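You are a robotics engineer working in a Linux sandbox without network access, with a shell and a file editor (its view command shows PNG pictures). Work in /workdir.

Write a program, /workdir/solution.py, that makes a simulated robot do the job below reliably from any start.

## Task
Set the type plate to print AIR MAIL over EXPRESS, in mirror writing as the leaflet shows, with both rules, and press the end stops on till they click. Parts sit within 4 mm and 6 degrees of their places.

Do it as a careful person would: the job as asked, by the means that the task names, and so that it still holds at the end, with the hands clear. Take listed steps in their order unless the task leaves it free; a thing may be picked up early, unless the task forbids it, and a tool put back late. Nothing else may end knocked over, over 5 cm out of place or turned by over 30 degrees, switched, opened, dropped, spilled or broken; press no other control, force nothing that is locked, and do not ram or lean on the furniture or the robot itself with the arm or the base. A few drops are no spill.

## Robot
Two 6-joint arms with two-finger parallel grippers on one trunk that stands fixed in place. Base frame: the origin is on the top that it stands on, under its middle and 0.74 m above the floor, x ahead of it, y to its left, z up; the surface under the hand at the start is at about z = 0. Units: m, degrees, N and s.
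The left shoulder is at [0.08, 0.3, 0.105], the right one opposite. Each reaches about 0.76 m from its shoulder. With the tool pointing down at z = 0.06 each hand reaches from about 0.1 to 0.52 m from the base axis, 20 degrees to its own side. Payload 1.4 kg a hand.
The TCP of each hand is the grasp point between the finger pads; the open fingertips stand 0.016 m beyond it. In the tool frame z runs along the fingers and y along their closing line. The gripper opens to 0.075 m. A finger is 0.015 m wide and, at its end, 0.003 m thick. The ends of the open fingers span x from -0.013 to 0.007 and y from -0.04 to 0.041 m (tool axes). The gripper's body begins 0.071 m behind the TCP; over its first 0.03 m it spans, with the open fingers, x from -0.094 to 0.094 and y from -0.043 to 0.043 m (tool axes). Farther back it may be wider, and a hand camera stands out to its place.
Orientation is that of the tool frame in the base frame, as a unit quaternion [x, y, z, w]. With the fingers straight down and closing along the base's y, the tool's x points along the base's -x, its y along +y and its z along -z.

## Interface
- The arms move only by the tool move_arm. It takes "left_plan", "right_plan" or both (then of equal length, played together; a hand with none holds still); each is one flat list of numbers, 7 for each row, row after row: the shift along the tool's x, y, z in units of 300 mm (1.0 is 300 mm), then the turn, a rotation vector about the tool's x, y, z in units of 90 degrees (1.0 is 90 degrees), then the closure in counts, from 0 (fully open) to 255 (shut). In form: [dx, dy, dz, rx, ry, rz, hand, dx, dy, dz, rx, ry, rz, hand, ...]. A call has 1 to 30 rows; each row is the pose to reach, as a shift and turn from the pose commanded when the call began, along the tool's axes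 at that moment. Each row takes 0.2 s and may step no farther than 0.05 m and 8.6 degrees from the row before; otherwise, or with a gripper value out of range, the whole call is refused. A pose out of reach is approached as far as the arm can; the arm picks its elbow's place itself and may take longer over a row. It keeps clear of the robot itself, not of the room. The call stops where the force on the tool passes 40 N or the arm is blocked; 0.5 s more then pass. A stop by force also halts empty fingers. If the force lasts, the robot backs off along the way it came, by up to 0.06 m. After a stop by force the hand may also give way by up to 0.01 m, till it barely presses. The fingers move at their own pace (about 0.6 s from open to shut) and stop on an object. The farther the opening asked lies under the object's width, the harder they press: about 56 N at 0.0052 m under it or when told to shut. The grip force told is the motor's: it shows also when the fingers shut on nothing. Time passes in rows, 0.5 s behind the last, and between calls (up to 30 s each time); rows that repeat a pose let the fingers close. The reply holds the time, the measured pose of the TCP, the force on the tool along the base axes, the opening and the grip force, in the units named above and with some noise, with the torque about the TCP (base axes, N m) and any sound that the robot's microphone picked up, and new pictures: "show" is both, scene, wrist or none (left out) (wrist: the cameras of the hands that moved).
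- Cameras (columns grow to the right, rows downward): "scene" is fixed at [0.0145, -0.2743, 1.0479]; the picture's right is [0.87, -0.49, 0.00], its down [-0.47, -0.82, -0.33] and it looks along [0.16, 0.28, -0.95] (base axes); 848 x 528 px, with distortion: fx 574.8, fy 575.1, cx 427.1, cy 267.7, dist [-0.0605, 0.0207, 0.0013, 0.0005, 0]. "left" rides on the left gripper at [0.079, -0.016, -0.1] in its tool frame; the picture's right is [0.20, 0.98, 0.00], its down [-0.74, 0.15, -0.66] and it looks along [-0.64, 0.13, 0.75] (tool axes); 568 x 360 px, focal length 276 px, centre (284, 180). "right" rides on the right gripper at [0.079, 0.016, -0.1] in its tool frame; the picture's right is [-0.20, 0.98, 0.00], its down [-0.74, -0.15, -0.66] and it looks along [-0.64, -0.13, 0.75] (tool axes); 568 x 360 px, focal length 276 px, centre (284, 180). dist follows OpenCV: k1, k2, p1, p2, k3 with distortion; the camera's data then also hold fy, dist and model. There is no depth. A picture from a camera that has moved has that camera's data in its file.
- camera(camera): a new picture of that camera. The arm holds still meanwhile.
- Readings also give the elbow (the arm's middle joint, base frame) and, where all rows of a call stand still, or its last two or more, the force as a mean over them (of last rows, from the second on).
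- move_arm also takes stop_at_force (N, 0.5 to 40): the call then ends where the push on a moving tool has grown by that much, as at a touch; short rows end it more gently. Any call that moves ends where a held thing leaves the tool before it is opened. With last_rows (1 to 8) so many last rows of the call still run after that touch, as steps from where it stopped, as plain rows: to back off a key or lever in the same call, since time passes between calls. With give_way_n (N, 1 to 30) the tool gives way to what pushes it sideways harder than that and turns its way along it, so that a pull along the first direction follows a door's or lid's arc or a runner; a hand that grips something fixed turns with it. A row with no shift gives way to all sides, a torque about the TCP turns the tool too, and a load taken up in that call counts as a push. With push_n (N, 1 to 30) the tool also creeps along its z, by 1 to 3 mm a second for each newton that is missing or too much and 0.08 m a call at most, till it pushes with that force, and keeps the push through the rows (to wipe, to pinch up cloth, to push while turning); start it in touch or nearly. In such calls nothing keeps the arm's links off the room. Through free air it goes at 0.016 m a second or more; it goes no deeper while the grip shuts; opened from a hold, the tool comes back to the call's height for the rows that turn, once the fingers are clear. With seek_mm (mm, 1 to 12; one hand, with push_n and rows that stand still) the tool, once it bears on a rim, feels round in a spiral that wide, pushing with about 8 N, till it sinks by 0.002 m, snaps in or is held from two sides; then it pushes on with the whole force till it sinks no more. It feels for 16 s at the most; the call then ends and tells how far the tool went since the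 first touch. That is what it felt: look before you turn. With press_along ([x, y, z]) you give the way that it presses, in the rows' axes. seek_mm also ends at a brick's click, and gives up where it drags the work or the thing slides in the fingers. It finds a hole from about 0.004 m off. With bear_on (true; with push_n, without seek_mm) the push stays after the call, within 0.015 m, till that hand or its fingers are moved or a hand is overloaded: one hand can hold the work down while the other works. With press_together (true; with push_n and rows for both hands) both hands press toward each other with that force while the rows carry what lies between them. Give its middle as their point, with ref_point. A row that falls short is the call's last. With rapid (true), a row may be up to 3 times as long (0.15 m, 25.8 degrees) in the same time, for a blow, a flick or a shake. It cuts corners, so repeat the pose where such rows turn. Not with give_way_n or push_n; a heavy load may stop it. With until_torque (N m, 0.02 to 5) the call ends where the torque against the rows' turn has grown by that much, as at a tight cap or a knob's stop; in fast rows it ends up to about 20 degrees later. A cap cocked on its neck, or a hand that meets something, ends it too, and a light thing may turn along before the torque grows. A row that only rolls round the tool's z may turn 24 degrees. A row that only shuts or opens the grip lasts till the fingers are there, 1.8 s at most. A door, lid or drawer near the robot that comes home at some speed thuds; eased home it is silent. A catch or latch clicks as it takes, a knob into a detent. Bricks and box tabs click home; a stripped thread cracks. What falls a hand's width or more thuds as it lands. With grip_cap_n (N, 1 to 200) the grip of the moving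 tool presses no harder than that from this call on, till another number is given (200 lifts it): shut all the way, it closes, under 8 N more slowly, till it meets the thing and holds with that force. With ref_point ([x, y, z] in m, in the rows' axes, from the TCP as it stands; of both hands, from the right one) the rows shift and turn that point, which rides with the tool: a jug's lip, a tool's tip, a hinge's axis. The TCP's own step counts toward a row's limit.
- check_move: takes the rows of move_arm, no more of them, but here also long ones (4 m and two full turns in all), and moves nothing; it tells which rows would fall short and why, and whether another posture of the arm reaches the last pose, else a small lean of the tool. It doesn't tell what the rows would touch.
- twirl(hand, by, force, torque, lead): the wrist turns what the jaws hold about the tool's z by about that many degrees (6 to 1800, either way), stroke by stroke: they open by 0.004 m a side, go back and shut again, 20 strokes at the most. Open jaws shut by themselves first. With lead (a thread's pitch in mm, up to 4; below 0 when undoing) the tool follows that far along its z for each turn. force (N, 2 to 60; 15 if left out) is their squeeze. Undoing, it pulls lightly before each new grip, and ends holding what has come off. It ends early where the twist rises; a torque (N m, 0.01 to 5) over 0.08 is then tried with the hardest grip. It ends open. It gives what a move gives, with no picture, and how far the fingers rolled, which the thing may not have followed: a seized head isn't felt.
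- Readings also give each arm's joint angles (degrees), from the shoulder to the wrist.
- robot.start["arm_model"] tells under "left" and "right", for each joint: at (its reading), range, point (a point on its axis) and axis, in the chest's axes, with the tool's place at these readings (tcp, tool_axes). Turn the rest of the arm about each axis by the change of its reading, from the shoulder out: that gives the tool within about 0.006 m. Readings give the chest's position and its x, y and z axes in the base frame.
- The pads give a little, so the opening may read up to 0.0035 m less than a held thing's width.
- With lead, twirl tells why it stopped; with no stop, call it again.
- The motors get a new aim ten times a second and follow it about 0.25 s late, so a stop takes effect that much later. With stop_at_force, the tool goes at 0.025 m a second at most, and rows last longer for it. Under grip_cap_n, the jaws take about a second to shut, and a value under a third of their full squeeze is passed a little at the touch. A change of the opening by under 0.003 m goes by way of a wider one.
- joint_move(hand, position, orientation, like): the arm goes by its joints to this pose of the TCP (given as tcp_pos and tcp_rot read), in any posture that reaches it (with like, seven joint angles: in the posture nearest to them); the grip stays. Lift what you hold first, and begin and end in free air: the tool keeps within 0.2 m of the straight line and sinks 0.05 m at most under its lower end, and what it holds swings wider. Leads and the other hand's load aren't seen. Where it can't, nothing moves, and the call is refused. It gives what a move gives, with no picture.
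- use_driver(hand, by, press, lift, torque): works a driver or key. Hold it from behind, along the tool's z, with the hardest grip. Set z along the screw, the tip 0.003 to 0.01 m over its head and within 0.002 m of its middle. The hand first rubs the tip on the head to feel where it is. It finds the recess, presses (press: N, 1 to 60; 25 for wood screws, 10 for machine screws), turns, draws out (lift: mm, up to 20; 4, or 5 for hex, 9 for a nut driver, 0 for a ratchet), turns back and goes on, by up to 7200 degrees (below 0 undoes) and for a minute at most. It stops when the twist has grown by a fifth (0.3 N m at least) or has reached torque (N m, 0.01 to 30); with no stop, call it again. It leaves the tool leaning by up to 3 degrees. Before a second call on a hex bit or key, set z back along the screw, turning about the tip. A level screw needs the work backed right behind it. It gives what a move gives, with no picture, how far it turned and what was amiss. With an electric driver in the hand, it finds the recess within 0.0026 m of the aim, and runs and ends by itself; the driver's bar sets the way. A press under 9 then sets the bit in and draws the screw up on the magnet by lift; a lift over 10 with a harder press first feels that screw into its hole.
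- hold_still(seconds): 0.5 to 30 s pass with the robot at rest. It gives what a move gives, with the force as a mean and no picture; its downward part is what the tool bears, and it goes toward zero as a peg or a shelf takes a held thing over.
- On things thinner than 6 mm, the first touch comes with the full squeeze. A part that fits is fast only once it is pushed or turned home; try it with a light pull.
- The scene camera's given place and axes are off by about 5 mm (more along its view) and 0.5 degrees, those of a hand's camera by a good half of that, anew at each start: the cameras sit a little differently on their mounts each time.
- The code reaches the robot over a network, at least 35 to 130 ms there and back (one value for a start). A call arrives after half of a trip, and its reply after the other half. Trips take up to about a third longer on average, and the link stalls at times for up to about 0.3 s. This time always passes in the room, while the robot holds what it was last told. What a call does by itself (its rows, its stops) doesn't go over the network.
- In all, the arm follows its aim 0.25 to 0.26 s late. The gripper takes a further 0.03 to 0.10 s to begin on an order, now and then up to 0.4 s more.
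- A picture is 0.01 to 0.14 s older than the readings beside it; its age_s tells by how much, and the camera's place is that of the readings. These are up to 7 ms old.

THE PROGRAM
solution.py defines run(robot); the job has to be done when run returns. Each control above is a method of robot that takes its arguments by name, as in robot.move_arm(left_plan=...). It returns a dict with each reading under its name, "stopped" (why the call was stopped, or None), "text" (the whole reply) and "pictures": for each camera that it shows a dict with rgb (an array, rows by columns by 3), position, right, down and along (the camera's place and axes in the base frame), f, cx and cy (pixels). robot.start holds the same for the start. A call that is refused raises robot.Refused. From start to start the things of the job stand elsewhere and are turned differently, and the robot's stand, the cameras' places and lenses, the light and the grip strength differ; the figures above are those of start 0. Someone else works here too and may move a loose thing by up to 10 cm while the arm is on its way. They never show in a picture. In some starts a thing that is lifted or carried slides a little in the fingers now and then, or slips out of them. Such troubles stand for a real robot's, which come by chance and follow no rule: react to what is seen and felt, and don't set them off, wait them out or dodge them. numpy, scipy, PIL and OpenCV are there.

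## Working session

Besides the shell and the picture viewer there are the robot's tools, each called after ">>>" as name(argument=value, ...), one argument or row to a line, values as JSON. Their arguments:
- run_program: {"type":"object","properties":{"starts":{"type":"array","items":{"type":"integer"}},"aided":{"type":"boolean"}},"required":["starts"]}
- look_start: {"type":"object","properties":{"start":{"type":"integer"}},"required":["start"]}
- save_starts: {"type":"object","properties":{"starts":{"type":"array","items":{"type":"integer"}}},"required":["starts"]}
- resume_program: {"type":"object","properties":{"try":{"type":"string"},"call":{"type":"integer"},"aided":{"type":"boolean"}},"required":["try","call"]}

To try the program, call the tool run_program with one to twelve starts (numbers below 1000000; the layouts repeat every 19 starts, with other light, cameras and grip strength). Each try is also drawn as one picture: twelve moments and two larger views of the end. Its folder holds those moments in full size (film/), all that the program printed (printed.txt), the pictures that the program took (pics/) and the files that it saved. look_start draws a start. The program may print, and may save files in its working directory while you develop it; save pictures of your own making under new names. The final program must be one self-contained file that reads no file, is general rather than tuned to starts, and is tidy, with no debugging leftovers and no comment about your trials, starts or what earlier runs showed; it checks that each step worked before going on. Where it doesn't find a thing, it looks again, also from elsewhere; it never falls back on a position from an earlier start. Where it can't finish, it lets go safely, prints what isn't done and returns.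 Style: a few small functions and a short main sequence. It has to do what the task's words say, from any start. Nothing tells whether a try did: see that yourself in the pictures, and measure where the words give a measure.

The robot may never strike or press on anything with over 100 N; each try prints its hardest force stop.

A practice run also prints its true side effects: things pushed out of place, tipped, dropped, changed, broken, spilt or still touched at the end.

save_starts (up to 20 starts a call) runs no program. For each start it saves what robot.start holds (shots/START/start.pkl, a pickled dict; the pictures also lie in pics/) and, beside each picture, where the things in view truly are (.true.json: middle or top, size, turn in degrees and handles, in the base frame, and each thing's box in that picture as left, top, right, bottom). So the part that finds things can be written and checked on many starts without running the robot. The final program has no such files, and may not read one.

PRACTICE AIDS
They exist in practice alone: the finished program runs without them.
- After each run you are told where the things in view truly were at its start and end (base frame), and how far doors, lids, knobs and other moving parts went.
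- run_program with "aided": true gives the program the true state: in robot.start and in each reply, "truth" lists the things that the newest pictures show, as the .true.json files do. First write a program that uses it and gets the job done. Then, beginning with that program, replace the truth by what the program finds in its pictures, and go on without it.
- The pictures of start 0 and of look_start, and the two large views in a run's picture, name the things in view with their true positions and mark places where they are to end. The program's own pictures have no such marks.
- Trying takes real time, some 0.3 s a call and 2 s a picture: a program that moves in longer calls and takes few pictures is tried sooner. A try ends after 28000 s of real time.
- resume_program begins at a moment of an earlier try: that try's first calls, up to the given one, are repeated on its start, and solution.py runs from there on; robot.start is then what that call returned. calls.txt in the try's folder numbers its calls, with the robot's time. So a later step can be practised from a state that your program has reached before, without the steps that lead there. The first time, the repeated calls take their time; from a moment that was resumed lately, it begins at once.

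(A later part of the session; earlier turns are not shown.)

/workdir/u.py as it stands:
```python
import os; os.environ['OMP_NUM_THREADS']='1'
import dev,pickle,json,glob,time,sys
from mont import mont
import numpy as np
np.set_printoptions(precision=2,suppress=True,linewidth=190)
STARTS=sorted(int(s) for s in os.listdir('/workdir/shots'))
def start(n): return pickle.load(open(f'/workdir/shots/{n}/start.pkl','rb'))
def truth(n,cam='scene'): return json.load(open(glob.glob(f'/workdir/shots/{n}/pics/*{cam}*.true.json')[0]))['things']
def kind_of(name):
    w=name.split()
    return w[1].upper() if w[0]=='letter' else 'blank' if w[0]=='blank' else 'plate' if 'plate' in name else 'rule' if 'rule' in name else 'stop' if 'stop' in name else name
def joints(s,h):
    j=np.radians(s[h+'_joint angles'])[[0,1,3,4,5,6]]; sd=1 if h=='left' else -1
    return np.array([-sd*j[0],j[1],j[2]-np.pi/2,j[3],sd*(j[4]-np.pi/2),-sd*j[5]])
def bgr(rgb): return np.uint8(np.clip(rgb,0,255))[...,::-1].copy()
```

```bash
cd /workdir && cat src/h_bench.py src/i_plan.py
```

```text
# ---------------------------------------------------------------- the map of the table

AREA_CENTRE, AREA_HALF, CELL = np.array([0.3, 0.0]), 0.8, 5 * MM
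SEEN_LOWER = 1.4 * MM
AREA_SHAPE = (round(2 * AREA_HALF / CELL) + 1,) * 2


def map_value(grid, points):
    cells = np.clip(np.round((points[..., :2] - AREA_CENTRE + AREA_HALF) / CELL).astype(int), 0, AREA_SHAPE[0] - 1)
    return grid[cells[..., 1], cells[..., 0]]


def box_distance(points, frame, hull):
    local = apply(inv(frame), points)
    return np.linalg.norm(np.maximum(np.maximum(local - hull.max(0), hull.min(0) - local), 0), axis=-1)


def is_bare(view, part):
    """Whether the picture shows the table where this part should be."""
    pixels = view.project(apply(part.frame, part.shape.corners * [0.6, 0.6, 0.4] + UP * 6 * MM))
    pixels = np.linspace(pixels, pixels[::-1], 7)
    colours, clear = sample(view.rgb, pixels), sample(view.clear, pixels) > 0.99
    green = colours @ NOT_GREEN < -0.22 * (colours @ BRIGHT)
    return clear.mean() > 0.5 and green[clear].mean() > 0.8


class Bench:
    """What is known of the table: the plate, the parts set in it, the loose parts, free ground and tall things."""

    def __init__(self):
        self.plate, self.way_round, self.placed, self.parts = None, 0, [], []
        self.known, self.green, self.white = np.zeros((3,) + AREA_SHAPE, bool)
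        self.free_room = self.tall_room = None

    def note_plate(self, view):
        """Find the plate in the fixed camera's view; once the hands have seen it, only a clear shift near by counts."""
        centre, half = (self.plate[:3, 3], 0.26) if self.way_round else (AREA_CENTRE, 0.55)
        rough, score = find_plate(view, centre, half)
        if score < 1.5:
            return
        frame = fit_plate(view, rough, ON_TABLE)[0].frame
        if not self.way_round:
            self.plate = frame
        elif np.linalg.norm(frame[:3, 3] - centre) > 8 * MM or abs(wrap(yaw_of(frame) - yaw_of(self.plate), np.pi)) > 3 * DEG:
            self.plate = nearest_half_turn(frame, self.plate)

    def note_ground(self, view):
        """Map the bare table, and the white boards and walls that stand round it."""
        plan = Plan(view, AREA_CENTRE, AREA_HALF, CELL, 0.0)
        self.known |= plan.clear
        self.green[plan.clear] = plan.green[plan.clear]
        self.white[plan.clear] = (~plan.green & ~plan.warm & (plan.bright > 150))[plan.clear]
        white = self.white.copy()
        if self.plate is not None:
            cells = np.argwhere(white)
            points = np.column_stack([plan.origin + cells[:, ::-1] * CELL, np.zeros(len(cells))])
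            white[tuple(cells[box_distance(points, self.plate, PLATE_HULL) < 25 * MM].T)] = False
        white = white[tuple(ndimage.distance_transform_edt(~self.known, return_distances=False, return_indices=True))]
        white = cv2.morphologyEx(np.uint8(white), cv2.MORPH_CLOSE, np.ones((9, 9)))
        tall = cv2.morphologyEx(white, cv2.MORPH_OPEN, np.ones((9, 9))) > 0
        self.tall_room = (ndimage.distance_transform_edt(~tall) - ndimage.distance_transform_edt(tall)) * CELL
        self.free_room = ndimage.distance_transform_edt(ndimage.median_filter(self.green, 3)) * CELL

    def note_parts(self, view, centre, half):
        """Bring the loose parts round this point up to date; returns those that were seen."""
        if self.plate is not None:
            view = view.without([apply(self.plate, PLATE_HULL)] + self.placed_hulls(self.plate), 0)
        seen = []
        for found in find_parts(view, centre, half):
            part = next((part for part in self.parts if part.matches(found)), found)
            if part is found:
                self.parts.append(found)
            else:
                part.merge(found)
            seen.append(part)
        rules = [part for part in self.parts if part.kind == "rule"]
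        self.parts = [part for part in self.parts if (part in seen or not is_bare(view, part)) and (
            part in rules or all(box_distance(part.place, rule.frame, rule.shape.hull) > 8 * MM for rule in rules))]
        return [part for part in seen if part in self.parts]

    def forget(self, part):
        self.parts = [other for other in self.parts if other is not part]

    def placed_hulls(self, plate):
        return [apply(plate @ part.frame, part.shape.hull) for part in self.placed]

    def landmarks(self, view):
        """Edges in the plate's frame: those of the plate that its parts leave in sight, and the nearer letters."""
        eye = apply(inv(self.plate), view.camera[:3, 3])
        rows = plate_edges(eye)
        clear = view.without(self.placed_hulls(self.plate), 3).clear
        rows = [rows[sample(clear, view.project(apply(self.plate, rows[:, :3]))) > 0.99]]
        for part in self.placed:
            if part.kind in GLYPHS and unit(eye - part.place - UP * RELIEF)[2] > 0.5:
                ink = part.shape.edges(eye - part.place)
                rows.append(ink[(ink[:, 9:] == RED).all(1)][::3] + np.r_[part.place - UP * SEEN_LOWER, np.zeros(9)])
        return np.vstack(rows)

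    def room(self, points, but=None):
        """Distance from these points to all that lies on the table."""
        boxes = [(part.frame, part.shape.hull) for part in self.parts if part is not but] + [(self.plate, PLATE_HULL)]
        boxes += [(self.plate @ part.frame, part.shape.hull) for part in self.placed]
        return np.min([box_distance(points, frame, hull) for frame, hull in boxes], 0)

    def free_frames(self, kind):
        """Poses on the bare table, twelve yaws for each spot, and the room that a part would have in them."""
        spots = np.mgrid[0.12:0.66:0.045, -0.54:0.55:0.045].reshape(2, -1).T
        spots = spots[map_value(self.free_room, spots) > 30 * MM]
        frames = np.array([[flat_pose(*spot, yaw) for yaw in YAWS[::6]] for spot in spots]).reshape(-1, 12, 4, 4)
        foot = box(*SHAPES[kind].half, 0, 0)[:4]
        points = apply(frames, np.linspace(foot, np.roll(foot, 1, 0), 5).reshape(-1, 3))
        room = np.minimum(map_value(self.free_room, points), self.room(points)).min(-1)
        keep = room.max(1) > 18 * MM
        return frames[keep], room[keep]
# ---------------------------------------------------------------- choosing grips and paths

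HOVER, TIP_HEIGHT, FINGER_GAP = 50 * MM, 11 * MM, 8 * MM
REGRIP_COST, TOO_COSTLY = 1.0, 40.0
PAD = np.array([[7, 0, -20], [7, 0, 16], [-5.5, 0, 16], [-37.4, 0, -20]]) * MM
# Points of the hand in the tool frame, their radius, and how far they keep from an upright post of the robot.
HAND_POINTS = np.array([[0, 0, 0], [-30, 0, -40], [85, 0, -112], [-40, 0, -85]]) * MM
HAND_RADII = np.array([28, 45, 35, 58]) * MM
POST_DISTANCES = np.array([95, 95, 88, 120]) * MM
BOARD_SLOPE = 0.2


@dataclass(eq=False)
class Grip:
    """The tool's pose in the frame of a part, the width held, and whether the part can be set in the plate so."""
    tool: np.ndarray
    width: float
    cost: float
    sets: bool


@dataclass
class Move:
    """A pick; the part then goes to a spot on the table for a new grip or, with no spot, into the plate."""
    cost: float
    arm: Arm
    part: Part
    frame: np.ndarray
    grip: Grip
    spot: np.ndarray


def pad_pose(lean):
    """Tool pose at which the pads lie over the middle of a part, their tips above the rim of a channel."""
    tool = tool_pose((0, 0, 0), 0, lean)
    outline = apply(tool, np.linspace(PAD[:-1], PAD[1:], 40).reshape(-1, 3))
    height = TIP_HEIGHT - outline[:, 2].min()
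    touching = outline[outline[:, 2] + height <= BODY, 0]
    return shift(-(touching.min() + touching.max()) / 2, 0, height) @ tool


@lru_cache(maxsize=None)
def grips_for(kind):
    """A rule is held off its middle so that the camera sees one end; a block, a little away from its neighbour."""
    grips = []
    for quarter in range(0, 4, 1 if kind in BLOCK_KINDS else 2):
        for lean in (-30, -15, 0, 15, 25, 35, 45):
            tool = flat_pose(0, 0, quarter * np.pi / 2) @ shift(-30 * MM * (kind == "rule")) @ pad_pose(lean * DEG)
            tool = shift(-3 * MM * (kind in BLOCK_KINDS and quarter % 2 == 0)) @ tool
            sets = quarter % 2 == 0 and (15 if kind in BLOCK_KINDS else 0) <= lean <= 35
            grips.append(Grip(tool, 2 * SHAPES[kind].half[1 - quarter % 2], 0.3 * ((lean - 12) / 30) ** 2, sets))
    return grips


def squeeze(room, comfort):
    """A cost that is nought with comfortable room, one with none, and grows fast beyond."""
    return np.clip(1 - room / comfort, 0, None) ** 3


def board_room(bench, side, tools, joints):
    """Distance of the hand and the wrist's motor from the boards, which lean backward."""
    swing, pitch = joints[..., 0], joints[..., 1:4].sum(-1)
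    outward = np.stack([np.cos(swing) * np.sin(pitch), np.sin(swing) * np.sin(pitch), np.cos(pitch)], -1)
    motor = apply(tools, -(TOOL_OFFSET @ TOOL_AXES)[None]) + 0.06 * outward[..., None, :]
    points = np.concatenate([apply(tools, HAND_POINTS), motor], -2)
    return (map_value(bench.tall_room, points) + BOARD_SLOPE * points[..., 2] - np.append(HAND_RADII, 0.04)).min(-1)


def pose_cost(arm, bench, tools):
    """How near a stack of tool poses comes to the joints' limits, the robot itself and the boards."""
    joints = arm.calibration.joints(tools)
    cost = np.where(joint_room(joints) < 1.5 * DEG, 1e3, 3 * squeeze(joint_room(joints), 16 * DEG))
    points = apply(tools, HAND_POINTS)[..., :2]
    for post, more in ((arm_root(arm.side), 0), (np.zeros(3), 0), (arm_root(-arm.side), 30 * MM)):
        cost += 4 * squeeze((np.linalg.norm(points - post[:2], axis=-1) - POST_DISTANCES - more).min(-1), 20 * MM)
    return cost + 3 * squeeze(board_room(bench, arm.side, tools, joints), 30 * MM)


def grip_cost(arm, bench, frames, grip, but=None, in_plate=False):
    """Cost of holding a part so, in each of a stack of poses, and of lifting it from there."""
    tools = frames @ grip.tool
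    cost = grip.cost + np.maximum(pose_cost(arm, bench, tools), pose_cost(arm, bench, raised(tools, HOVER)))
    camera = apply(tools, np.array([[75, 0, -100]]) * MM)
    cost += 3 * squeeze(np.minimum(bench.room(camera, but), camera[..., 2])[..., 0] - 22 * MM, 12 * MM)
    if in_plate:
        return cost
    across = grip.width / 2 + FINGER_GAP + 3 * MM
    fingers = np.array([[x, sign * across, z] for x, z in ((0, 12 * MM), (-15 * MM, 0)) for sign in (1, -1)])
    return cost + 3 * squeeze(bench.room(apply(tools, fingers), but).min(-1) - 7 * MM, 8 * MM)


def plan_move(bench, arms, parts, slot):
    """The first move on the cheapest way of one of these like parts to its slot, with up to two regrips."""
    kind = parts[0].kind
    ways = [(arm, grip) for arm in arms for grip in grips_for(kind)]
    goal = (bench.plate @ slot)[None]
    setting = np.array([grip_cost(arm, bench, goal, grip, in_plate=True)[0] if grip.sets else np.inf for arm, grip in ways])
    picking = [np.array([grip_cost(arm, bench, part.alike(), grip, part) + 2 * part.failures.count((arm, grip))
                         for arm, grip in ways]) for part in parts]
    staging, spots = np.full(len(ways), np.inf), [None] * len(ways)
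    if min((costs.min(1) + setting).min() for costs in picking) > setting.min() + REGRIP_COST:
        staging, spots = staging_costs(bench, ways, kind, setting)
    moves = []
    for part, costs in zip(parts, picking):
        regrip = staging + REGRIP_COST * (1 + part.regrips)
        total = costs + np.minimum(setting, regrip)[:, None]
        way, alike = np.unravel_index(total.argmin(), total.shape)
        spot = spots[way] if regrip[way] < setting[way] else None
        moves.append(Move(total.min(), ways[way][0], part, part.alike()[alike], ways[way][1], spot))
    return min(moves, key=lambda move: move.cost)


def lying_cost(bench, frames, room):
    return 2 * squeeze(room - 15 * MM, 25 * MM) + 0.3 * np.linalg.norm(frames[..., :2, 3] - bench.plate[:2, 3], axis=-1)


def staging_costs(bench, ways, kind, setting):
    """For each way to hold a part: the cost of going on by way of a spot on the table, and the best spot."""
    frames, room = bench.free_frames(kind)
    if not len(frames):
        return np.full(len(ways), np.inf), [None] * len(ways)
    holding = np.array([grip_cost(arm, bench, frames, grip) for arm, grip in ways])
    lying = lying_cost(bench, frames, room)
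    onward = setting
    for _ in range(2):
        value = (holding + onward[:, None, None]).min(0)
        value = np.min([np.roll(value, 12 * k // SHAPES[kind].turns, 1) for k in range(SHAPES[kind].turns)], 0)
        via = (holding + lying + value).reshape(len(ways), -1)
        onward = np.minimum(setting, via.min(1) + REGRIP_COST)
    return via.min(1), frames.reshape(-1, 4, 4)[via.argmin(1)]


def polar(side, tool):
    """A tool pose as swing, radius, height, heading against the swing, and tilt."""
    out = tool[:3, 3] - arm_root(side)
    swing, heading = np.arctan2(out[1], out[0]), yaw_of(tool @ np.diag([-1.0, 1, -1, 1]))
    tilt = turn_vector(turn(-UP * heading) @ tool[:3, :3] @ np.diag([-1.0, 1, -1]))
    return np.array([swing, np.hypot(*out[:2]), tool[2, 3], wrap(heading - swing), *tilt])


def from_polar(side, numbers):
    swing, radius, height, heading = numbers[:4]
    place = arm_root(side) * [1, 1, 0] + [radius * np.cos(swing), radius * np.sin(swing), height]
    return pose(turn(UP * (swing + heading)) @ turn(numbers[4:]) @ np.diag([-1.0, 1, -1]), place)


def plan_path(arm, bench, goal):
    """Poses round the arm's axis to the goal, bowed in or out as far as it takes to keep clear."""
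    first, last = polar(arm.side, arm.tool), polar(arm.side, goal)
    count = int(max(np.linalg.norm(goal[:3, 3] - arm.tool[:3, 3]) / 0.05, abs(last[3] - first[3]) / (20 * DEG))) + 1
    shares = np.arange(1, count + 1)[:, None] / count
    bow = np.sqrt(np.sin(np.pi * shares).clip(0)) * np.eye(7)[1]
    depths = np.array([0, -0.03, 0.03, -0.06, 0.06, -0.1, -0.15])
    paths = np.array([[from_polar(arm.side, numbers) for numbers in first + shares * (last - first) + depth * bow]
                      for depth in depths])
    return paths[np.argmin(pose_cost(arm, bench, paths).mean(1) + 3 * np.abs(depths))]


def plan_look(arm, bench, point, height, aside=0.0):
    """Cost and pose for a steep look at a point, turned aside from the arm's direction by about that much."""
    swing = polar(arm.side, shift(*point))[0]
    options = np.array(list(itertools.product(np.radians(range(-105, 106, 15)), np.radians([-20, 0, 15, 30, 45]),
                                              (0, 0.04, 0.08, 0.13, 0.18))))
    tools = np.array([tool_pose(point, swing + heading, lean) for heading, lean, _ in options])
    tools[:, :2, 3] -= options[:, 2:] * np.column_stack([np.cos(swing + options[:, 0]), np.sin(swing + options[:, 0])])
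    tools[:, 2, 3] = height
    cost = pose_cost(arm, bench, tools) + np.abs(options - [aside, 0, 0]) @ [0.4, 0.6, 6]
    return cost.min(), tools[cost.argmin()]


def tucked_pose(side, swing):
    return from_polar(side, [swing, 0.225, 0.14, 0, 0, -25 * DEG, 0])


def parking_swing(arm, bench, widest=75 * DEG):
    """How far the tucked arm can swing outward before it nears a board or wall."""
    swings = arm.side * np.arange(0, widest + DEG, 5 * DEG)
    tools = np.array([tucked_pose(arm.side, swing) for swing in swings])
    room = board_room(bench, arm.side, tools, inverse(arm.side, tools))
    return swings[max(0, np.cumprod(room > 50 * MM).sum() - 1)]
```

```bash
cd /workdir && cat src/j_hand.py src/k_job.py
```

```text
# ---------------------------------------------------------------- looking, picking and setting

TRAVEL_HEIGHT = 75 * MM
IN_SIGHT = np.array([0.005] * 3 + [0.04] * 3)
EXACT = np.array([0.3 * MM] * 3 + [0.1 * DEG] * 3)


class Setback(Exception):
    """A step has not worked; the job goes on from a fresh look."""


def between_pads(seen, planned):
    """Pose of a part in the tool frame once the pads have centred and squared it."""
    change = untwist(seen @ inv(planned))
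    frame = pose(turn(change[3:] * [0, 1, 0]) @ planned[:3, :3], seen[:3, 3])
    frame[1, 3] = planned[1, 3]
    return frame


class Setter(Arm):
    """An arm that looks at, picks, carries and sets parts."""

    def __init__(self, robot, name, bench):
        super().__init__(robot, name)
        self.bench = bench
        self.parked = self.calibrated = False
        self.held = self.hold = self.grasp = self.width = None

    def check(self, fine, trouble):
        if not fine:
            raise Setback(trouble)

    def lift(self):
        if self.tool[2, 3] < TRAVEL_HEIGHT - 10 * MM:
            self.rise(TRAVEL_HEIGHT + 5 * MM - self.tool[2, 3], step=10 * MM)
        if self.adrift:
            self.anchor()

    def travel(self, goal, look=True):
        self.parked = False
        self.lift()
        path = [self.command_for(tool) for tool in plan_path(self, self.bench, goal)]
        self.check(self.send(path, rest=2 * look, look=look), "the way is blocked")

    def tuck(self, swing):
        """Draw the hand in toward the arm's axis and swing it there."""
        now = polar(self.side, self.tool)[0]
        self.travel(tucked_pose(self.side, np.clip(now * self.side, -50 * DEG, np.pi) * self.side), look=False)
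        self.travel(tucked_pose(self.side, swing), look=False)

    def park(self):
        if not self.parked:
            self.tuck(parking_swing(self, self.bench))
            self.parked = True

    def look_at(self, point, height, aside=0.0):
        """Take a steep look at a point, if that is within reach."""
        cost, tool = plan_look(self, self.bench, point, height, aside)
        if cost < 3:
            self.travel(tool)
        return cost < 3

    def take_plate(self, fit):
        """Correct the arm's calibration, or else the map, by a fit of the plate; returns the plate as it is seen."""
        trace("plate", self, fit.hits, fit.share, fit.least_share, untwist(inv(self.bench.plate) @ fit.frame))
        self.check(fit.hits > 15 and fit.share > 0.45 and fit.least_share > 0.3, "the plate is not where it was")
        seen = inv(self.tool) @ fit.frame
        self.calibration.learn(self.joints, fit, self.bench.plate, EXACT)
        self.bench.plate = levelled(self.tool @ seen)
        return self.tool @ seen

    def see_plate(self):
        view = self.view().without([apply(self.tool @ self.hold, self.held.shape.hull)] if self.held else [])
        landmarks = self.bench.landmarks(view)
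        return self.take_plate(fit_edges(view, lambda _: landmarks, self.bench.plate, IN_SIGHT / [1, 1, 1, 2, 2, 2], (7, 5, 3, 2)))

    def search_plate(self):
        """Find the plate anywhere near its place on the map, and weigh which way round it lies."""
        view, bench = self.view(), self.bench
        rough = nearest_half_turn(find_plate(view, bench.plate[:3, 3], 0.25)[0], bench.plate)
        fits = fit_plate(view.without(bench.placed_hulls(rough), 8), rough, 3 * IN_SIGHT)
        bench.way_round += 0 if bench.placed else fits[0].hits - fits[1].hits
        trace("way round", self, fits[0].hits, fits[1].hits)
        if bench.way_round < 0:
            bench.plate, bench.way_round, fits = bench.plate @ HALF_TURN, -bench.way_round, fits[::-1]
        self.take_plate(fits[0])

    def calibrate(self):
        """Learn the arm's errors from three looks at the plate."""
        for height, aside in ((0.11, 0), (0.09, 35 * DEG), (0.08, -35 * DEG)):
            if self.look_at(self.bench.plate[:3, 3], height, aside):
                self.search_plate()
        self.calibrated = True

    def see_parts(self, point, half=0.13):
        """Bring the map up to date from the present picture; returns the parts seen."""
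        seen = self.bench.note_parts(self.view(), point, half)
        for part in seen:
            part.seen_close |= unit(self.view().camera[:3, 3] - part.place)[2] > 0.6
        return seen

    def see_part(self, part, reaches):
        """Refine the pose of a part on the table, and learn from it how the hand stands to the table."""
        fit = fit_edges(self.view(), part.shape.edges, part.frame, IN_SIGHT, reaches)
        trace("part", self, part, fit.hits, fit.share, untwist(inv(part.frame) @ fit.frame))
        if fit.share < 0.55:
            return False
        seen = inv(self.tool) @ fit.frame
        self.calibration.learn(self.joints, fit, levelled(fit.frame), [0.01, 0.01, (1 if part.kind in BLOCK_KINDS else 6) * MM, DEG, DEG, 0.1])
        frame = fit_edges(self.view(), part.shape.edges, levelled(self.tool @ seen), ON_TABLE, (4, 3, 2)).frame
        part.frame = flat_pose(*frame[:2, 3], yaw_of(part.frame if part.kind == "stop" else frame))
        return True

    def view_of(self, frame, plate):
        """The present view without the set parts that stand before this pose."""
        view = self.view()
        eye = view.camera[:2, 3]
        nearest = np.linalg.norm(frame[:2, 3] - eye) - 8 * MM
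        return view.without([hull for hull in self.bench.placed_hulls(plate) if np.linalg.norm(hull.mean(0)[:2] - eye) < nearest])

    def see_held(self, widely=False):
        """Follow the part in the fingers, at the distance from the camera that it had at the grip; whether it has stayed."""
        self.check(self.read("opening") > self.width - 5 * MM, "the part has slipped out")
        frame, grasp = self.tool @ self.hold, self.tool @ self.grasp
        view = self.view_of(frame, self.bench.plate)
        sight, closing = unit(apply(inv(frame), view.camera[:3, 3]) - UP * BODY), self.hold[1, :3]
        across = np.cross(sight, closing)
        leeway = np.diag(np.r_[0, 0, 0, 0.005 + 0.005 * np.abs(closing)] ** 2)
        leeway[:3, :3] = sum(np.outer(way, way) for way in (3 * MM * across, 0.3 * MM * sight, 0.7 * MM * closing))
        fits = [fit_edges(view, self.held.shape.edges, grasp, leeway, (5, 3, 2), frame @ shift(*across * slide * MM))
                for slide in ((0, -3, 3, -6, 6, -9, 9) if widely else (0,))]
        fit = max(fits, key=lambda fit: fit.hits if fit is not fits[0] else 1.3 * fit.hits + 3)
        self.hold = inv(self.tool) @ fit.frame
        trace("held", self, [fit.hits for fit in fits], fit.share, untwist(inv(self.grasp) @ self.hold))
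        return np.linalg.norm((self.hold - self.grasp)[:3, 3]) < 4 * MM and (fit.share > 0.25 or not widely)

    def approach(self, move):
        """Hover over a part and make sure that it is the one expected, lying as expected."""
        part, kind, part.frame = move.part, move.part.kind, move.frame
        self.open_to(FULL_OPENING)
        self.travel(raised(part.frame @ move.grip.tool, HOVER))
        self.see_parts(part.place)
        self.check(part in self.bench.parts and part.kind == kind, "the part is not the one expected")
        if not self.see_part(part, (10, 6, 4, 2)):
            self.bench.forget(part)
            raise Setback("the part is not where it was")
        change = untwist(inv(move.frame) @ part.frame)
        self.check(np.linalg.norm(change[:2]) < 20 * MM and abs(change[5]) < 12 * DEG, "the part lies otherwise")

    def pick(self, move):
        part, grip = move.part, move.grip
        part.failures.append((self, grip))
        self.approach(move)
        self.open_to(grip.width + 2 * FINGER_GAP)
        for height in (17 * MM, 0, 0, 0, 0):
            target = raised(part.frame @ grip.tool, height)
            self.check(self.move(target, trim=not height, step=10 * MM, rest=2, look=True), "the way down is blocked")
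            self.check(self.see_part(part, (8, 4, 3, 2)), "the part has moved")
            if (np.abs(self.tool - part.frame @ grip.tool)[:3, 3] < 2.5 * MM).all():
                break
        else:
            raise Setback("the hand does not get to the part")
        self.hold = self.grasp = between_pads(inv(self.tool) @ part.frame, inv(grip.tool))
        trace("grasp", self, untwist(grip.tool @ self.grasp))
        self.grip(0)
        trace("grip", self, 1000 * (self.read("opening") - grip.width))
        if not -3.5 * MM < self.read("opening") - grip.width < 2 * MM:
            self.grip(grip.width + 2 * FINGER_GAP)
            raise Setback("the grip has missed")
        self.held, self.width = part, grip.width
        self.bench.forget(part)
        part.failures.pop()
        self.rise(HOVER, step=15 * MM, rest=1, look=True)
        self.see_held(widely=True)

    def let_go(self):
        """Open a little, so as to touch no neighbour, and draw back."""
        self.grip(self.width + 9 * MM)
        part, self.held = self.held, None
        self.rise(22 * MM, step=11 * MM)
        self.open_to(FULL_OPENING)
        self.rise(8 * MM, rest=3, look=True)
        return part

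    def put_down(self, spot):
        self.travel(raised(spot @ inv(self.hold), HOVER))
        self.see_held(widely=True)
        self.move(raised(spot @ inv(self.hold), 8 * MM))
        self.move(raised(spot @ inv(self.hold), -3 * MM), step=4 * MM)
        self.held.put_at(levelled(self.tool @ self.hold))
        self.held.regrips += 1
        self.bench.parts.append(self.held)
        self.let_go()

    def miss(self, target):
        """The plate as it is seen, and how far the held part is from a pose on it."""
        self.check(self.see_held(widely=target[2, 3] > PLATE_FLOOR + RELIEF), "the part has slid in the fingers")
        plate = self.see_plate()
        return plate, untwist(inv(plate @ target) @ self.tool @ self.hold)

    def aim(self, target, tolerance):
        """Bring the held part to a pose over the plate by sight; False if it rests on something."""
        plate = self.bench.plate
        for _ in range(6):
            self.move(plate @ target @ inv(self.hold), trim=True, step=10 * MM, rest=2, look=True)
            plate, miss = self.miss(target)
            trace("aim", self, miss)
            if (np.abs(miss) < tolerance).all() or miss[2] > 5 * MM:
                break
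        return miss[2] < 5 * MM

    def sink(self, entry):
        """Lower the held block or rule into its channel; whether it is down."""
        length = self.held.shape.half[0]
        along = 0.8 * MM if self.held.kind == "rule" else 2 * MM
        height = (12.5 if self.held.kind == "rule" else 10) * MM
        if not self.aim(raised(entry, height), [along, 0.8 * MM, 2 * MM, 0.03, 0.03, min(0.025, 0.6 * MM / length)]):
            return False
        self.rise(-height - 7 * MM, step=2 * MM, look=True)
        miss = self.miss(entry)[1]
        trace("sunk", self, miss, self.read("wrist_force"))
        return miss[2] + abs(miss[4]) * length < 4 * MM

    def close_up(self, slot):
        """Slide the held block along its channel till it lies against its neighbour."""
        self.rise(4 * MM, look=True)
        for _ in range(3):
            plate, miss = self.miss(slot)
            trace("slide", self, miss, self.read("wrist_force"))
            if miss[0] > -0.7 * MM:
                return
            self.send([shift(*plate[:3, 0] * (2 * MM - miss[0])) @ self.command], step=2 * MM, rest=1, look=True)

    def press_on(self, slot):
        """Press the held end stop on to its pin; whether it clicked home."""
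        if not self.aim(raised(slot, 16 * MM), [0.6 * MM, 0.6 * MM, 2 * MM, 0.03, 0.03, 1]):
            return False
        self.rise(-20 * MM, step=2 * MM, look=True)
        trace("stop down", self, self.miss(slot)[1], self.read("wrist_force"))
        self.send([], rest=15, push_n=25, press_along=(self.tool[:3, :3].T @ -UP).tolist(), look=True)
        trace("stop pressed", self, self.miss(slot)[1], self.read("wrist_force"))
        return self.miss(slot)[1][2] < 2 * MM

    def entry(self, slot):
        """Where the held part goes down: a block leaves a gap to its neighbour."""
        if self.held.kind not in BLOCK_KINDS:
            return slot
        line = [part.place[0] - PITCH for part in self.bench.placed if abs(part.place[1] - slot[1, 3]) < 10 * MM]
        return shift(min(line + [slot[0, 3]]) - 5 * MM, *slot[1:3, 3])

    def see_set(self, part):
        """Measure where a part sits on the plate."""
        plate = self.see_plate()
        leeway = np.array([3 * MM, 0.5 * MM, 0.3 * MM, 0.005, 0.005, 0.01])
        fit = fit_edges(self.view_of(plate @ part.frame, plate), part.shape.edges, raised(plate @ part.frame, -SEEN_LOWER), leeway, (6, 4, 2.5, 2))
        trace("set", self, Part(part.kind, fit.frame), fit.hits, fit.share, untwist(inv(plate @ part.frame) @ fit.frame))
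        return inv(plate) @ fit.frame

    def set_in(self, slot):
        entry = self.entry(slot)
        self.travel(raised(self.bench.plate @ entry @ inv(self.hold), HOVER - 5 * MM))
        self.miss(raised(entry, HOVER))
        seat = self.press_on if self.held.kind == "stop" else self.sink
        for _ in range(4):
            self.aim(raised(entry, 27 * MM), [2 * MM, 2 * MM, 3 * MM, 1, 1, 1])
            if seat(entry):
                break
            self.rise(27 * MM, step=8 * MM)
        else:
            raise Setback("the part does not go in")
        if self.held.kind in BLOCK_KINDS:
            self.close_up(slot)
        self.held.frame = slot
        part = self.let_go()
        self.bench.placed.append(part)
        self.see_set(part)
# ---------------------------------------------------------------- the job

def setting_order():
    """Each part with its pose on the plate, in the leaflet's order: the lines from the right, rules, end stops."""
    steps = []
    for line, (_, wall, middle, _) in zip((["A", "I", "R", "blank", "M", "A", "I", "L"], "EXPRESS"), CHANNELS):
        steps += [(kind, shift(wall - (k + 0.5) * PITCH, middle, PLATE_FLOOR)) for k, kind in enumerate(line)]
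    steps += [("rule", shift(0, middle, PLATE_FLOOR)) for middle in CHANNELS[2:, 2]]
    return steps + [("stop", shift(*pin, PLATE_FLOOR)) for pin in PINS]


class Job:
    def __init__(self, robot):
        self.robot, self.bench = robot, Bench()
        self.arms = [Setter(robot, name, self.bench) for name in SIDES]

    def survey(self, picture=None):
        """Bring the map up to date from the fixed camera."""
        picture = picture or self.robot.camera(camera="scene")["pictures"]["scene"]
        arms = [body for arm in self.arms for body in arm_bodies(arm.side, arm.joints)]
        view = View(picture, camera_pose(picture), white_balance(picture)).without(arms)
        self.bench.note_plate(view)
        self.bench.note_ground(view)
        self.bench.note_parts(view, AREA_CENTRE, 0.65)
        trace("survey", self.bench)

    def prepare(self):
        """Move the arms out of the fixed camera's view, map the table and calibrate the arms."""
        self.survey(self.robot.start["pictures"]["scene"])
        for arm in self.arms:
            arm.measure_mount()
            arm.anchor()
            arm.move(tucked_pose(arm.side, arm.joints[0]))
        self.survey()
        for arm in self.arms:
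            arm.park()
        self.survey()
        for arm in sorted(self.arms, key=lambda arm: np.linalg.norm(arm_root(arm.side) - self.bench.plate[:3, 3])):
            self.use(arm)

    def use(self, arm):
        for other in self.arms:
            if other is not arm:
                other.park()
        if not arm.calibrated:
            arm.calibrate()
        return arm

    def loose(self, kind):
        return [part for part in self.bench.parts if part.kind == kind]

    def search(self, kind):
        """Look for a part of this kind with the fixed camera, then with the hands."""
        for arm in self.arms:
            arm.park()
        self.survey()
        doubtful = [part for part in self.bench.parts if kind in BLOCK_KINDS and part.kind in BLOCK_KINDS and not part.seen_close]
        doubtful.sort(key=lambda part: -part.evidence[BLOCK_KINDS.index(kind)].max() / part.evidence.max())
        grid = np.mgrid[0.14:0.7:0.13, -0.52:0.53:0.13, 0:1].reshape(3, -1).T
        grid = sorted(grid[map_value(self.bench.tall_room, grid) > 0], key=lambda point: np.linalg.norm(point - self.bench.plate[:3, 3]))
        for point in [part.place for part in doubtful[:4]] + grid:
            if self.loose(kind):
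                return
            arm = min(self.arms, key=lambda arm: plan_look(arm, self.bench, point, 0.09)[0])
            if self.use(arm).look_at(point, 0.09):
                arm.see_parts(point, 0.2)

    def recover(self, arm):
        """After a setback: empty the hand and take stock."""
        arm.lift()
        self.survey()
        if arm.held and arm.read("opening") > arm.width - 5 * MM:
            frames, room = self.bench.free_frames(arm.held.kind)
            cost = grip_cost(arm, self.bench, frames, Grip(inv(arm.hold), arm.width, 0, False)) + lying_cost(self.bench, frames, room)
            arm.put_down(frames.reshape(-1, 4, 4)[cost.argmin()])
        arm.held = None
        for other in self.arms:
            other.park()
        self.survey()

    def place(self, kind, slot):
        """Bring a part of this kind into its slot; whether that worked."""
        for _ in range(8):
            if not self.loose(kind):
                self.search(kind)
            if not self.loose(kind):
                return False
            move = plan_move(self.bench, self.arms, self.loose(kind), slot)
            trace("move", move)
            if move.cost > TOO_COSTLY:
                return False
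            try:
                arm = self.use(move.arm)
                arm.pick(move)
                if move.spot is None:
                    arm.set_in(slot)
                    return True
                arm.put_down(move.spot)
            except Setback as trouble:
                print(f"{kind}: {trouble}")
                self.recover(move.arm)
        return False


def run(robot):
    job = Job(robot)
    job.prepare()
    steps = setting_order()[len(job.bench.placed):]
    while steps and job.place(*steps[0]):
        steps.pop(0)
    for arm in job.arms:
        arm.park()
    print("Not set: " + ", ".join(kind for kind, _ in steps) if steps else "The plate is set.")
```

```bash
cd /workdir && cat tracer.py show.py tr.sh e1.py ed.py
```

```text
import os as _os; _os.environ['OMP_NUM_THREADS']='1'
import pickle as _pk, time as _tm, numpy as _np
_np.set_printoptions(precision=1,suppress=True,linewidth=200)
_U=_np.r_[[1000]*3,[57.296]*3]; _log=open('log.pkl','wb'); _txt=open('trace.txt','w'); _n=[0]
def _f(x):
    if isinstance(x,_np.ndarray) and x.shape==(6,): return str(x*_U)
    if isinstance(x,_np.ndarray) and x.shape==(4,4): return f'({x[0,3]:.3f},{x[1,3]:.3f},{_np.degrees(yaw_of(x)):.0f})'
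    if isinstance(x,float): return f'{x:.2f}'
    c=type(x).__name__
    if c=='Setter': return x.name[0].upper()+f" t={x.reply['time_s']:.1f}"
    if c=='Part': return x.kind+_f(x.frame)
    if c=='Bench': return f"plate {_f(x.plate)} "+' '.join(_f(p) for p in sorted(x.parts,key=lambda p:p.kind))
    if c=='Move': return f"{x.part.kind} cost {x.cost:.2f} {x.arm.name} {_f(x.frame)} lean {_np.degrees(_np.arccos(-x.grip.tool[2,2]))*_np.sign(x.grip.tool[2,0]*-1+1e-9):.0f} w {x.grip.width*1000:.0f} spot {_f(x.spot)}"
    return str(x)
def trace(tag,*a):
    print(_n[0],tag,*[_f(x) for x in a],file=_txt,flush=True)
    e=dict(tag=tag,n=_n[0]); _n[0]+=1
    if a and type(a[0]).__name__=='Setter':
        s=a[0]; e.update(h=s.name,pic={k:v for k,v in s.picture.items() if k!='rgb'} if s.picture else None,tool=s.tool,mount=s.mount,gains=s.gains,plate=s.bench.plate,opening=s.read('opening'),set=[(p.kind,p.frame) for p in s.bench.placed],joints=s.joints,cal=s.calibration.state)
        if s.held: e.update(H=s.hold,kind=s.held.kind,grasp=s.grasp)
        for x in a:
            if type(x).__name__=='Part': e.update(frame=x.frame,kind=x.kind)
    if a and type(a[0]).__name__=='Bench': e.update(tall=_np.int16(a[0].tall_room*1000),free=_np.int16(a[0].free_room*1000),plate=a[0].plate,parts=[(p.kind,p.frame) for p in a[0].parts])
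    _pk.dump(e,_log); _log.flush()
import io as _io; _say=open('texts.txt','w')
class _Count:
    def __init__(s,r): s._r=r; s.start=r.start; s.Refused=r.Refused; s.n=0
    def __getattr__(s,k):
        f=getattr(s._r,k)
        def g(**a):
            s.n+=1; r=f(**a)
            print(s.n,f'#{_n[0]}',k,' | '.join(l for l in r['text'].split('\n') if not l.startswith(('left_','right_','chest'))),file=_say,flush=True); return r
        return g
class _P(_pk.Pickler):
    def persistent_id(s,o):
        if isinstance(o,_Count): return 'robot'
        if isinstance(o,type) and o.__module__==__name__: return o.__name__
        if isinstance(o,_np.ndarray) and o.dtype==_np.uint8 and o.ndim==3: return 'None'
def _save(job,tag):
    import zlib; b=_io.BytesIO(); _P(b).dump(job); open(f'state_{job.robot.n:04d}_{tag}.z','wb').write(zlib.compress(b.getvalue()))
def _load(text,robot):
    import zlib,base64
    class U(_pk.Unpickler):
        def persistent_load(s,k): return robot if k=='robot' else None if k=='None' else globals()[k]
    job=U(_io.BytesIO(zlib.decompress(base64.b64decode(text)))).load()
    for a in job.arms: a.picture=None
    return job
from u import *
import cv2
_B=dev.module('z')
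from built import *
import built
built.trace=lambda *a:None
U=np.r_[[1/MM]*3,[1/DEG]*3]
def rdir(n): return glob.glob(f'/workdir/runs/{n}*')[0]
def LOG(n):
    d=rdir(n); f=open(d+'/log.pkl','rb'); L=[]
    while True:
        try: L.append(pickle.load(f))
        except Exception: break
    if isinstance(L[0],list): return L[0]
    idx={}
    for j in sorted(glob.glob(d+'/pics/*.json')):
        if 'true' in j: continue
        m=json.load(open(j))
        if 'position' in m: idx[tuple(np.round(list(m['position'])+list(m['right'])+[m.get('age_s',0)],4))]=j[:-5]+'.png'
    for e in L:
        if e.get('pic'): p=e['pic']; e['file']=idx.get(tuple(np.round(list(p['position'])+list(p['right'])+[p.get('age_s',0)],4)))
    return L
def pic(e):
    if 'rgb' in e['pic']: return e['pic']
    return dict(e['pic'],rgb=cv2.imread(e['file'])[...,::-1])
def vw(e): T=e['tool']; return View(pic(e),T@e['mount'],e['gains']).without([apply(T,b) for b in hand_bodies(e['opening'])],3)
def draw(v,F,E,im,S,reach=2):
    e,n,t,f=find_edges(v,F,E,reach); p=v.project(apply(F,e[:,:3]))
    for a,b,nn,ff in zip(p,t,n,f): cv2.circle(im,tuple(np.round((a+.5)*S-.5).astype(int).tolist()),2 if S>2 else 1,(0,255,0) if ff and abs((a-b)@nn)<.9 else (255,0,255),-1)
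def bench_of(e):
    b=Bench(); b.plate=e['plate']; b.placed=[Part(k,F) for k,F in e['set']]; return b
def ov(e,S=2,crop=None,plate=True,marks=True):
    T=e['tool']; v=vw(e)
    im=cv2.resize(bgr(pic(e)['rgb']*e['gains']*1.2),None,fx=S,fy=S,interpolation=cv2.INTER_CUBIC)
    if marks:
        cs,_=cv2.findContours(np.uint8(cv2.resize(v.clear,None,fx=S,fy=S)<.5),0,1); cv2.drawContours(im,cs,-1,(255,200,0),1)
        F=e['frame'] if 'frame' in e else T@e['H'] if 'H' in e else None
        if F is not None: draw(v,F,SHAPES[e['kind']].edges(apply(inv(F),v.camera[:3,3])),im,S); v=v.without([apply(F,SHAPES[e['kind']].hull)])
        if plate: lm=bench_of(e).landmarks(v); draw(v,fit_edges(v,lambda _:lm,e['plate'],IN_SIGHT/[1,1,1,2,2,2],(7,5,3,2)).frame,lm,im,S)
    if crop: x0,y0,x1,y1=crop; im=im[int(y0*S):int(y1*S),int(x0*S):int(x1*S)].copy()
    cv2.putText(im,f"{e.get('n','')} {e['tag']}",(5,15),0,.5,(0,255,255),1); return im
if __name__=='__main__':
    L=LOG(sys.argv[1])
    mont([ov(L[abs(int(i))],float(sys.argv[3]),eval(sys.argv[4]),marks=i[0]!='-') for i in sys.argv[5:]],'v/m.png',int(sys.argv[2]))
#!/bin/bash
# tr.sh RUN regex [from] [to]
grep -E "^[0-9]+ ($2)" runs/$1*/trace.txt | awk -v a=${3:-0} -v b=${4:-99999} '$1>=a && $1<=b' | sed -E 's/ +/ /g; s/\[ /[/g; s/ \]/]/g' | cut -c1-${W:-170}
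_prep0=Job.prepare
def _prep1(self):
    _prep0(self)
    for p,(k,s) in zip(self.bench.placed,setting_order()): p.frame=s
Job.prepare=_prep1
import glob
def sub(f,a,b):
    f=glob.glob(f'/workdir/src/{f}_*.py')[0]; s=open(f).read(); assert s.count(a)==1,(f,a,s.count(a)); open(f,'w').write(s.replace(a,b))
def between(f,a,b,new):
    f=glob.glob(f'/workdir/src/{f}_*.py')[0]; s=open(f).read(); assert s.count(a)==1,(f,a,s.count(a)); i=s.index(a); j=s.index(b,i+1) if b else len(s); open(f,'w').write(s[:i]+new+s[j:])
```

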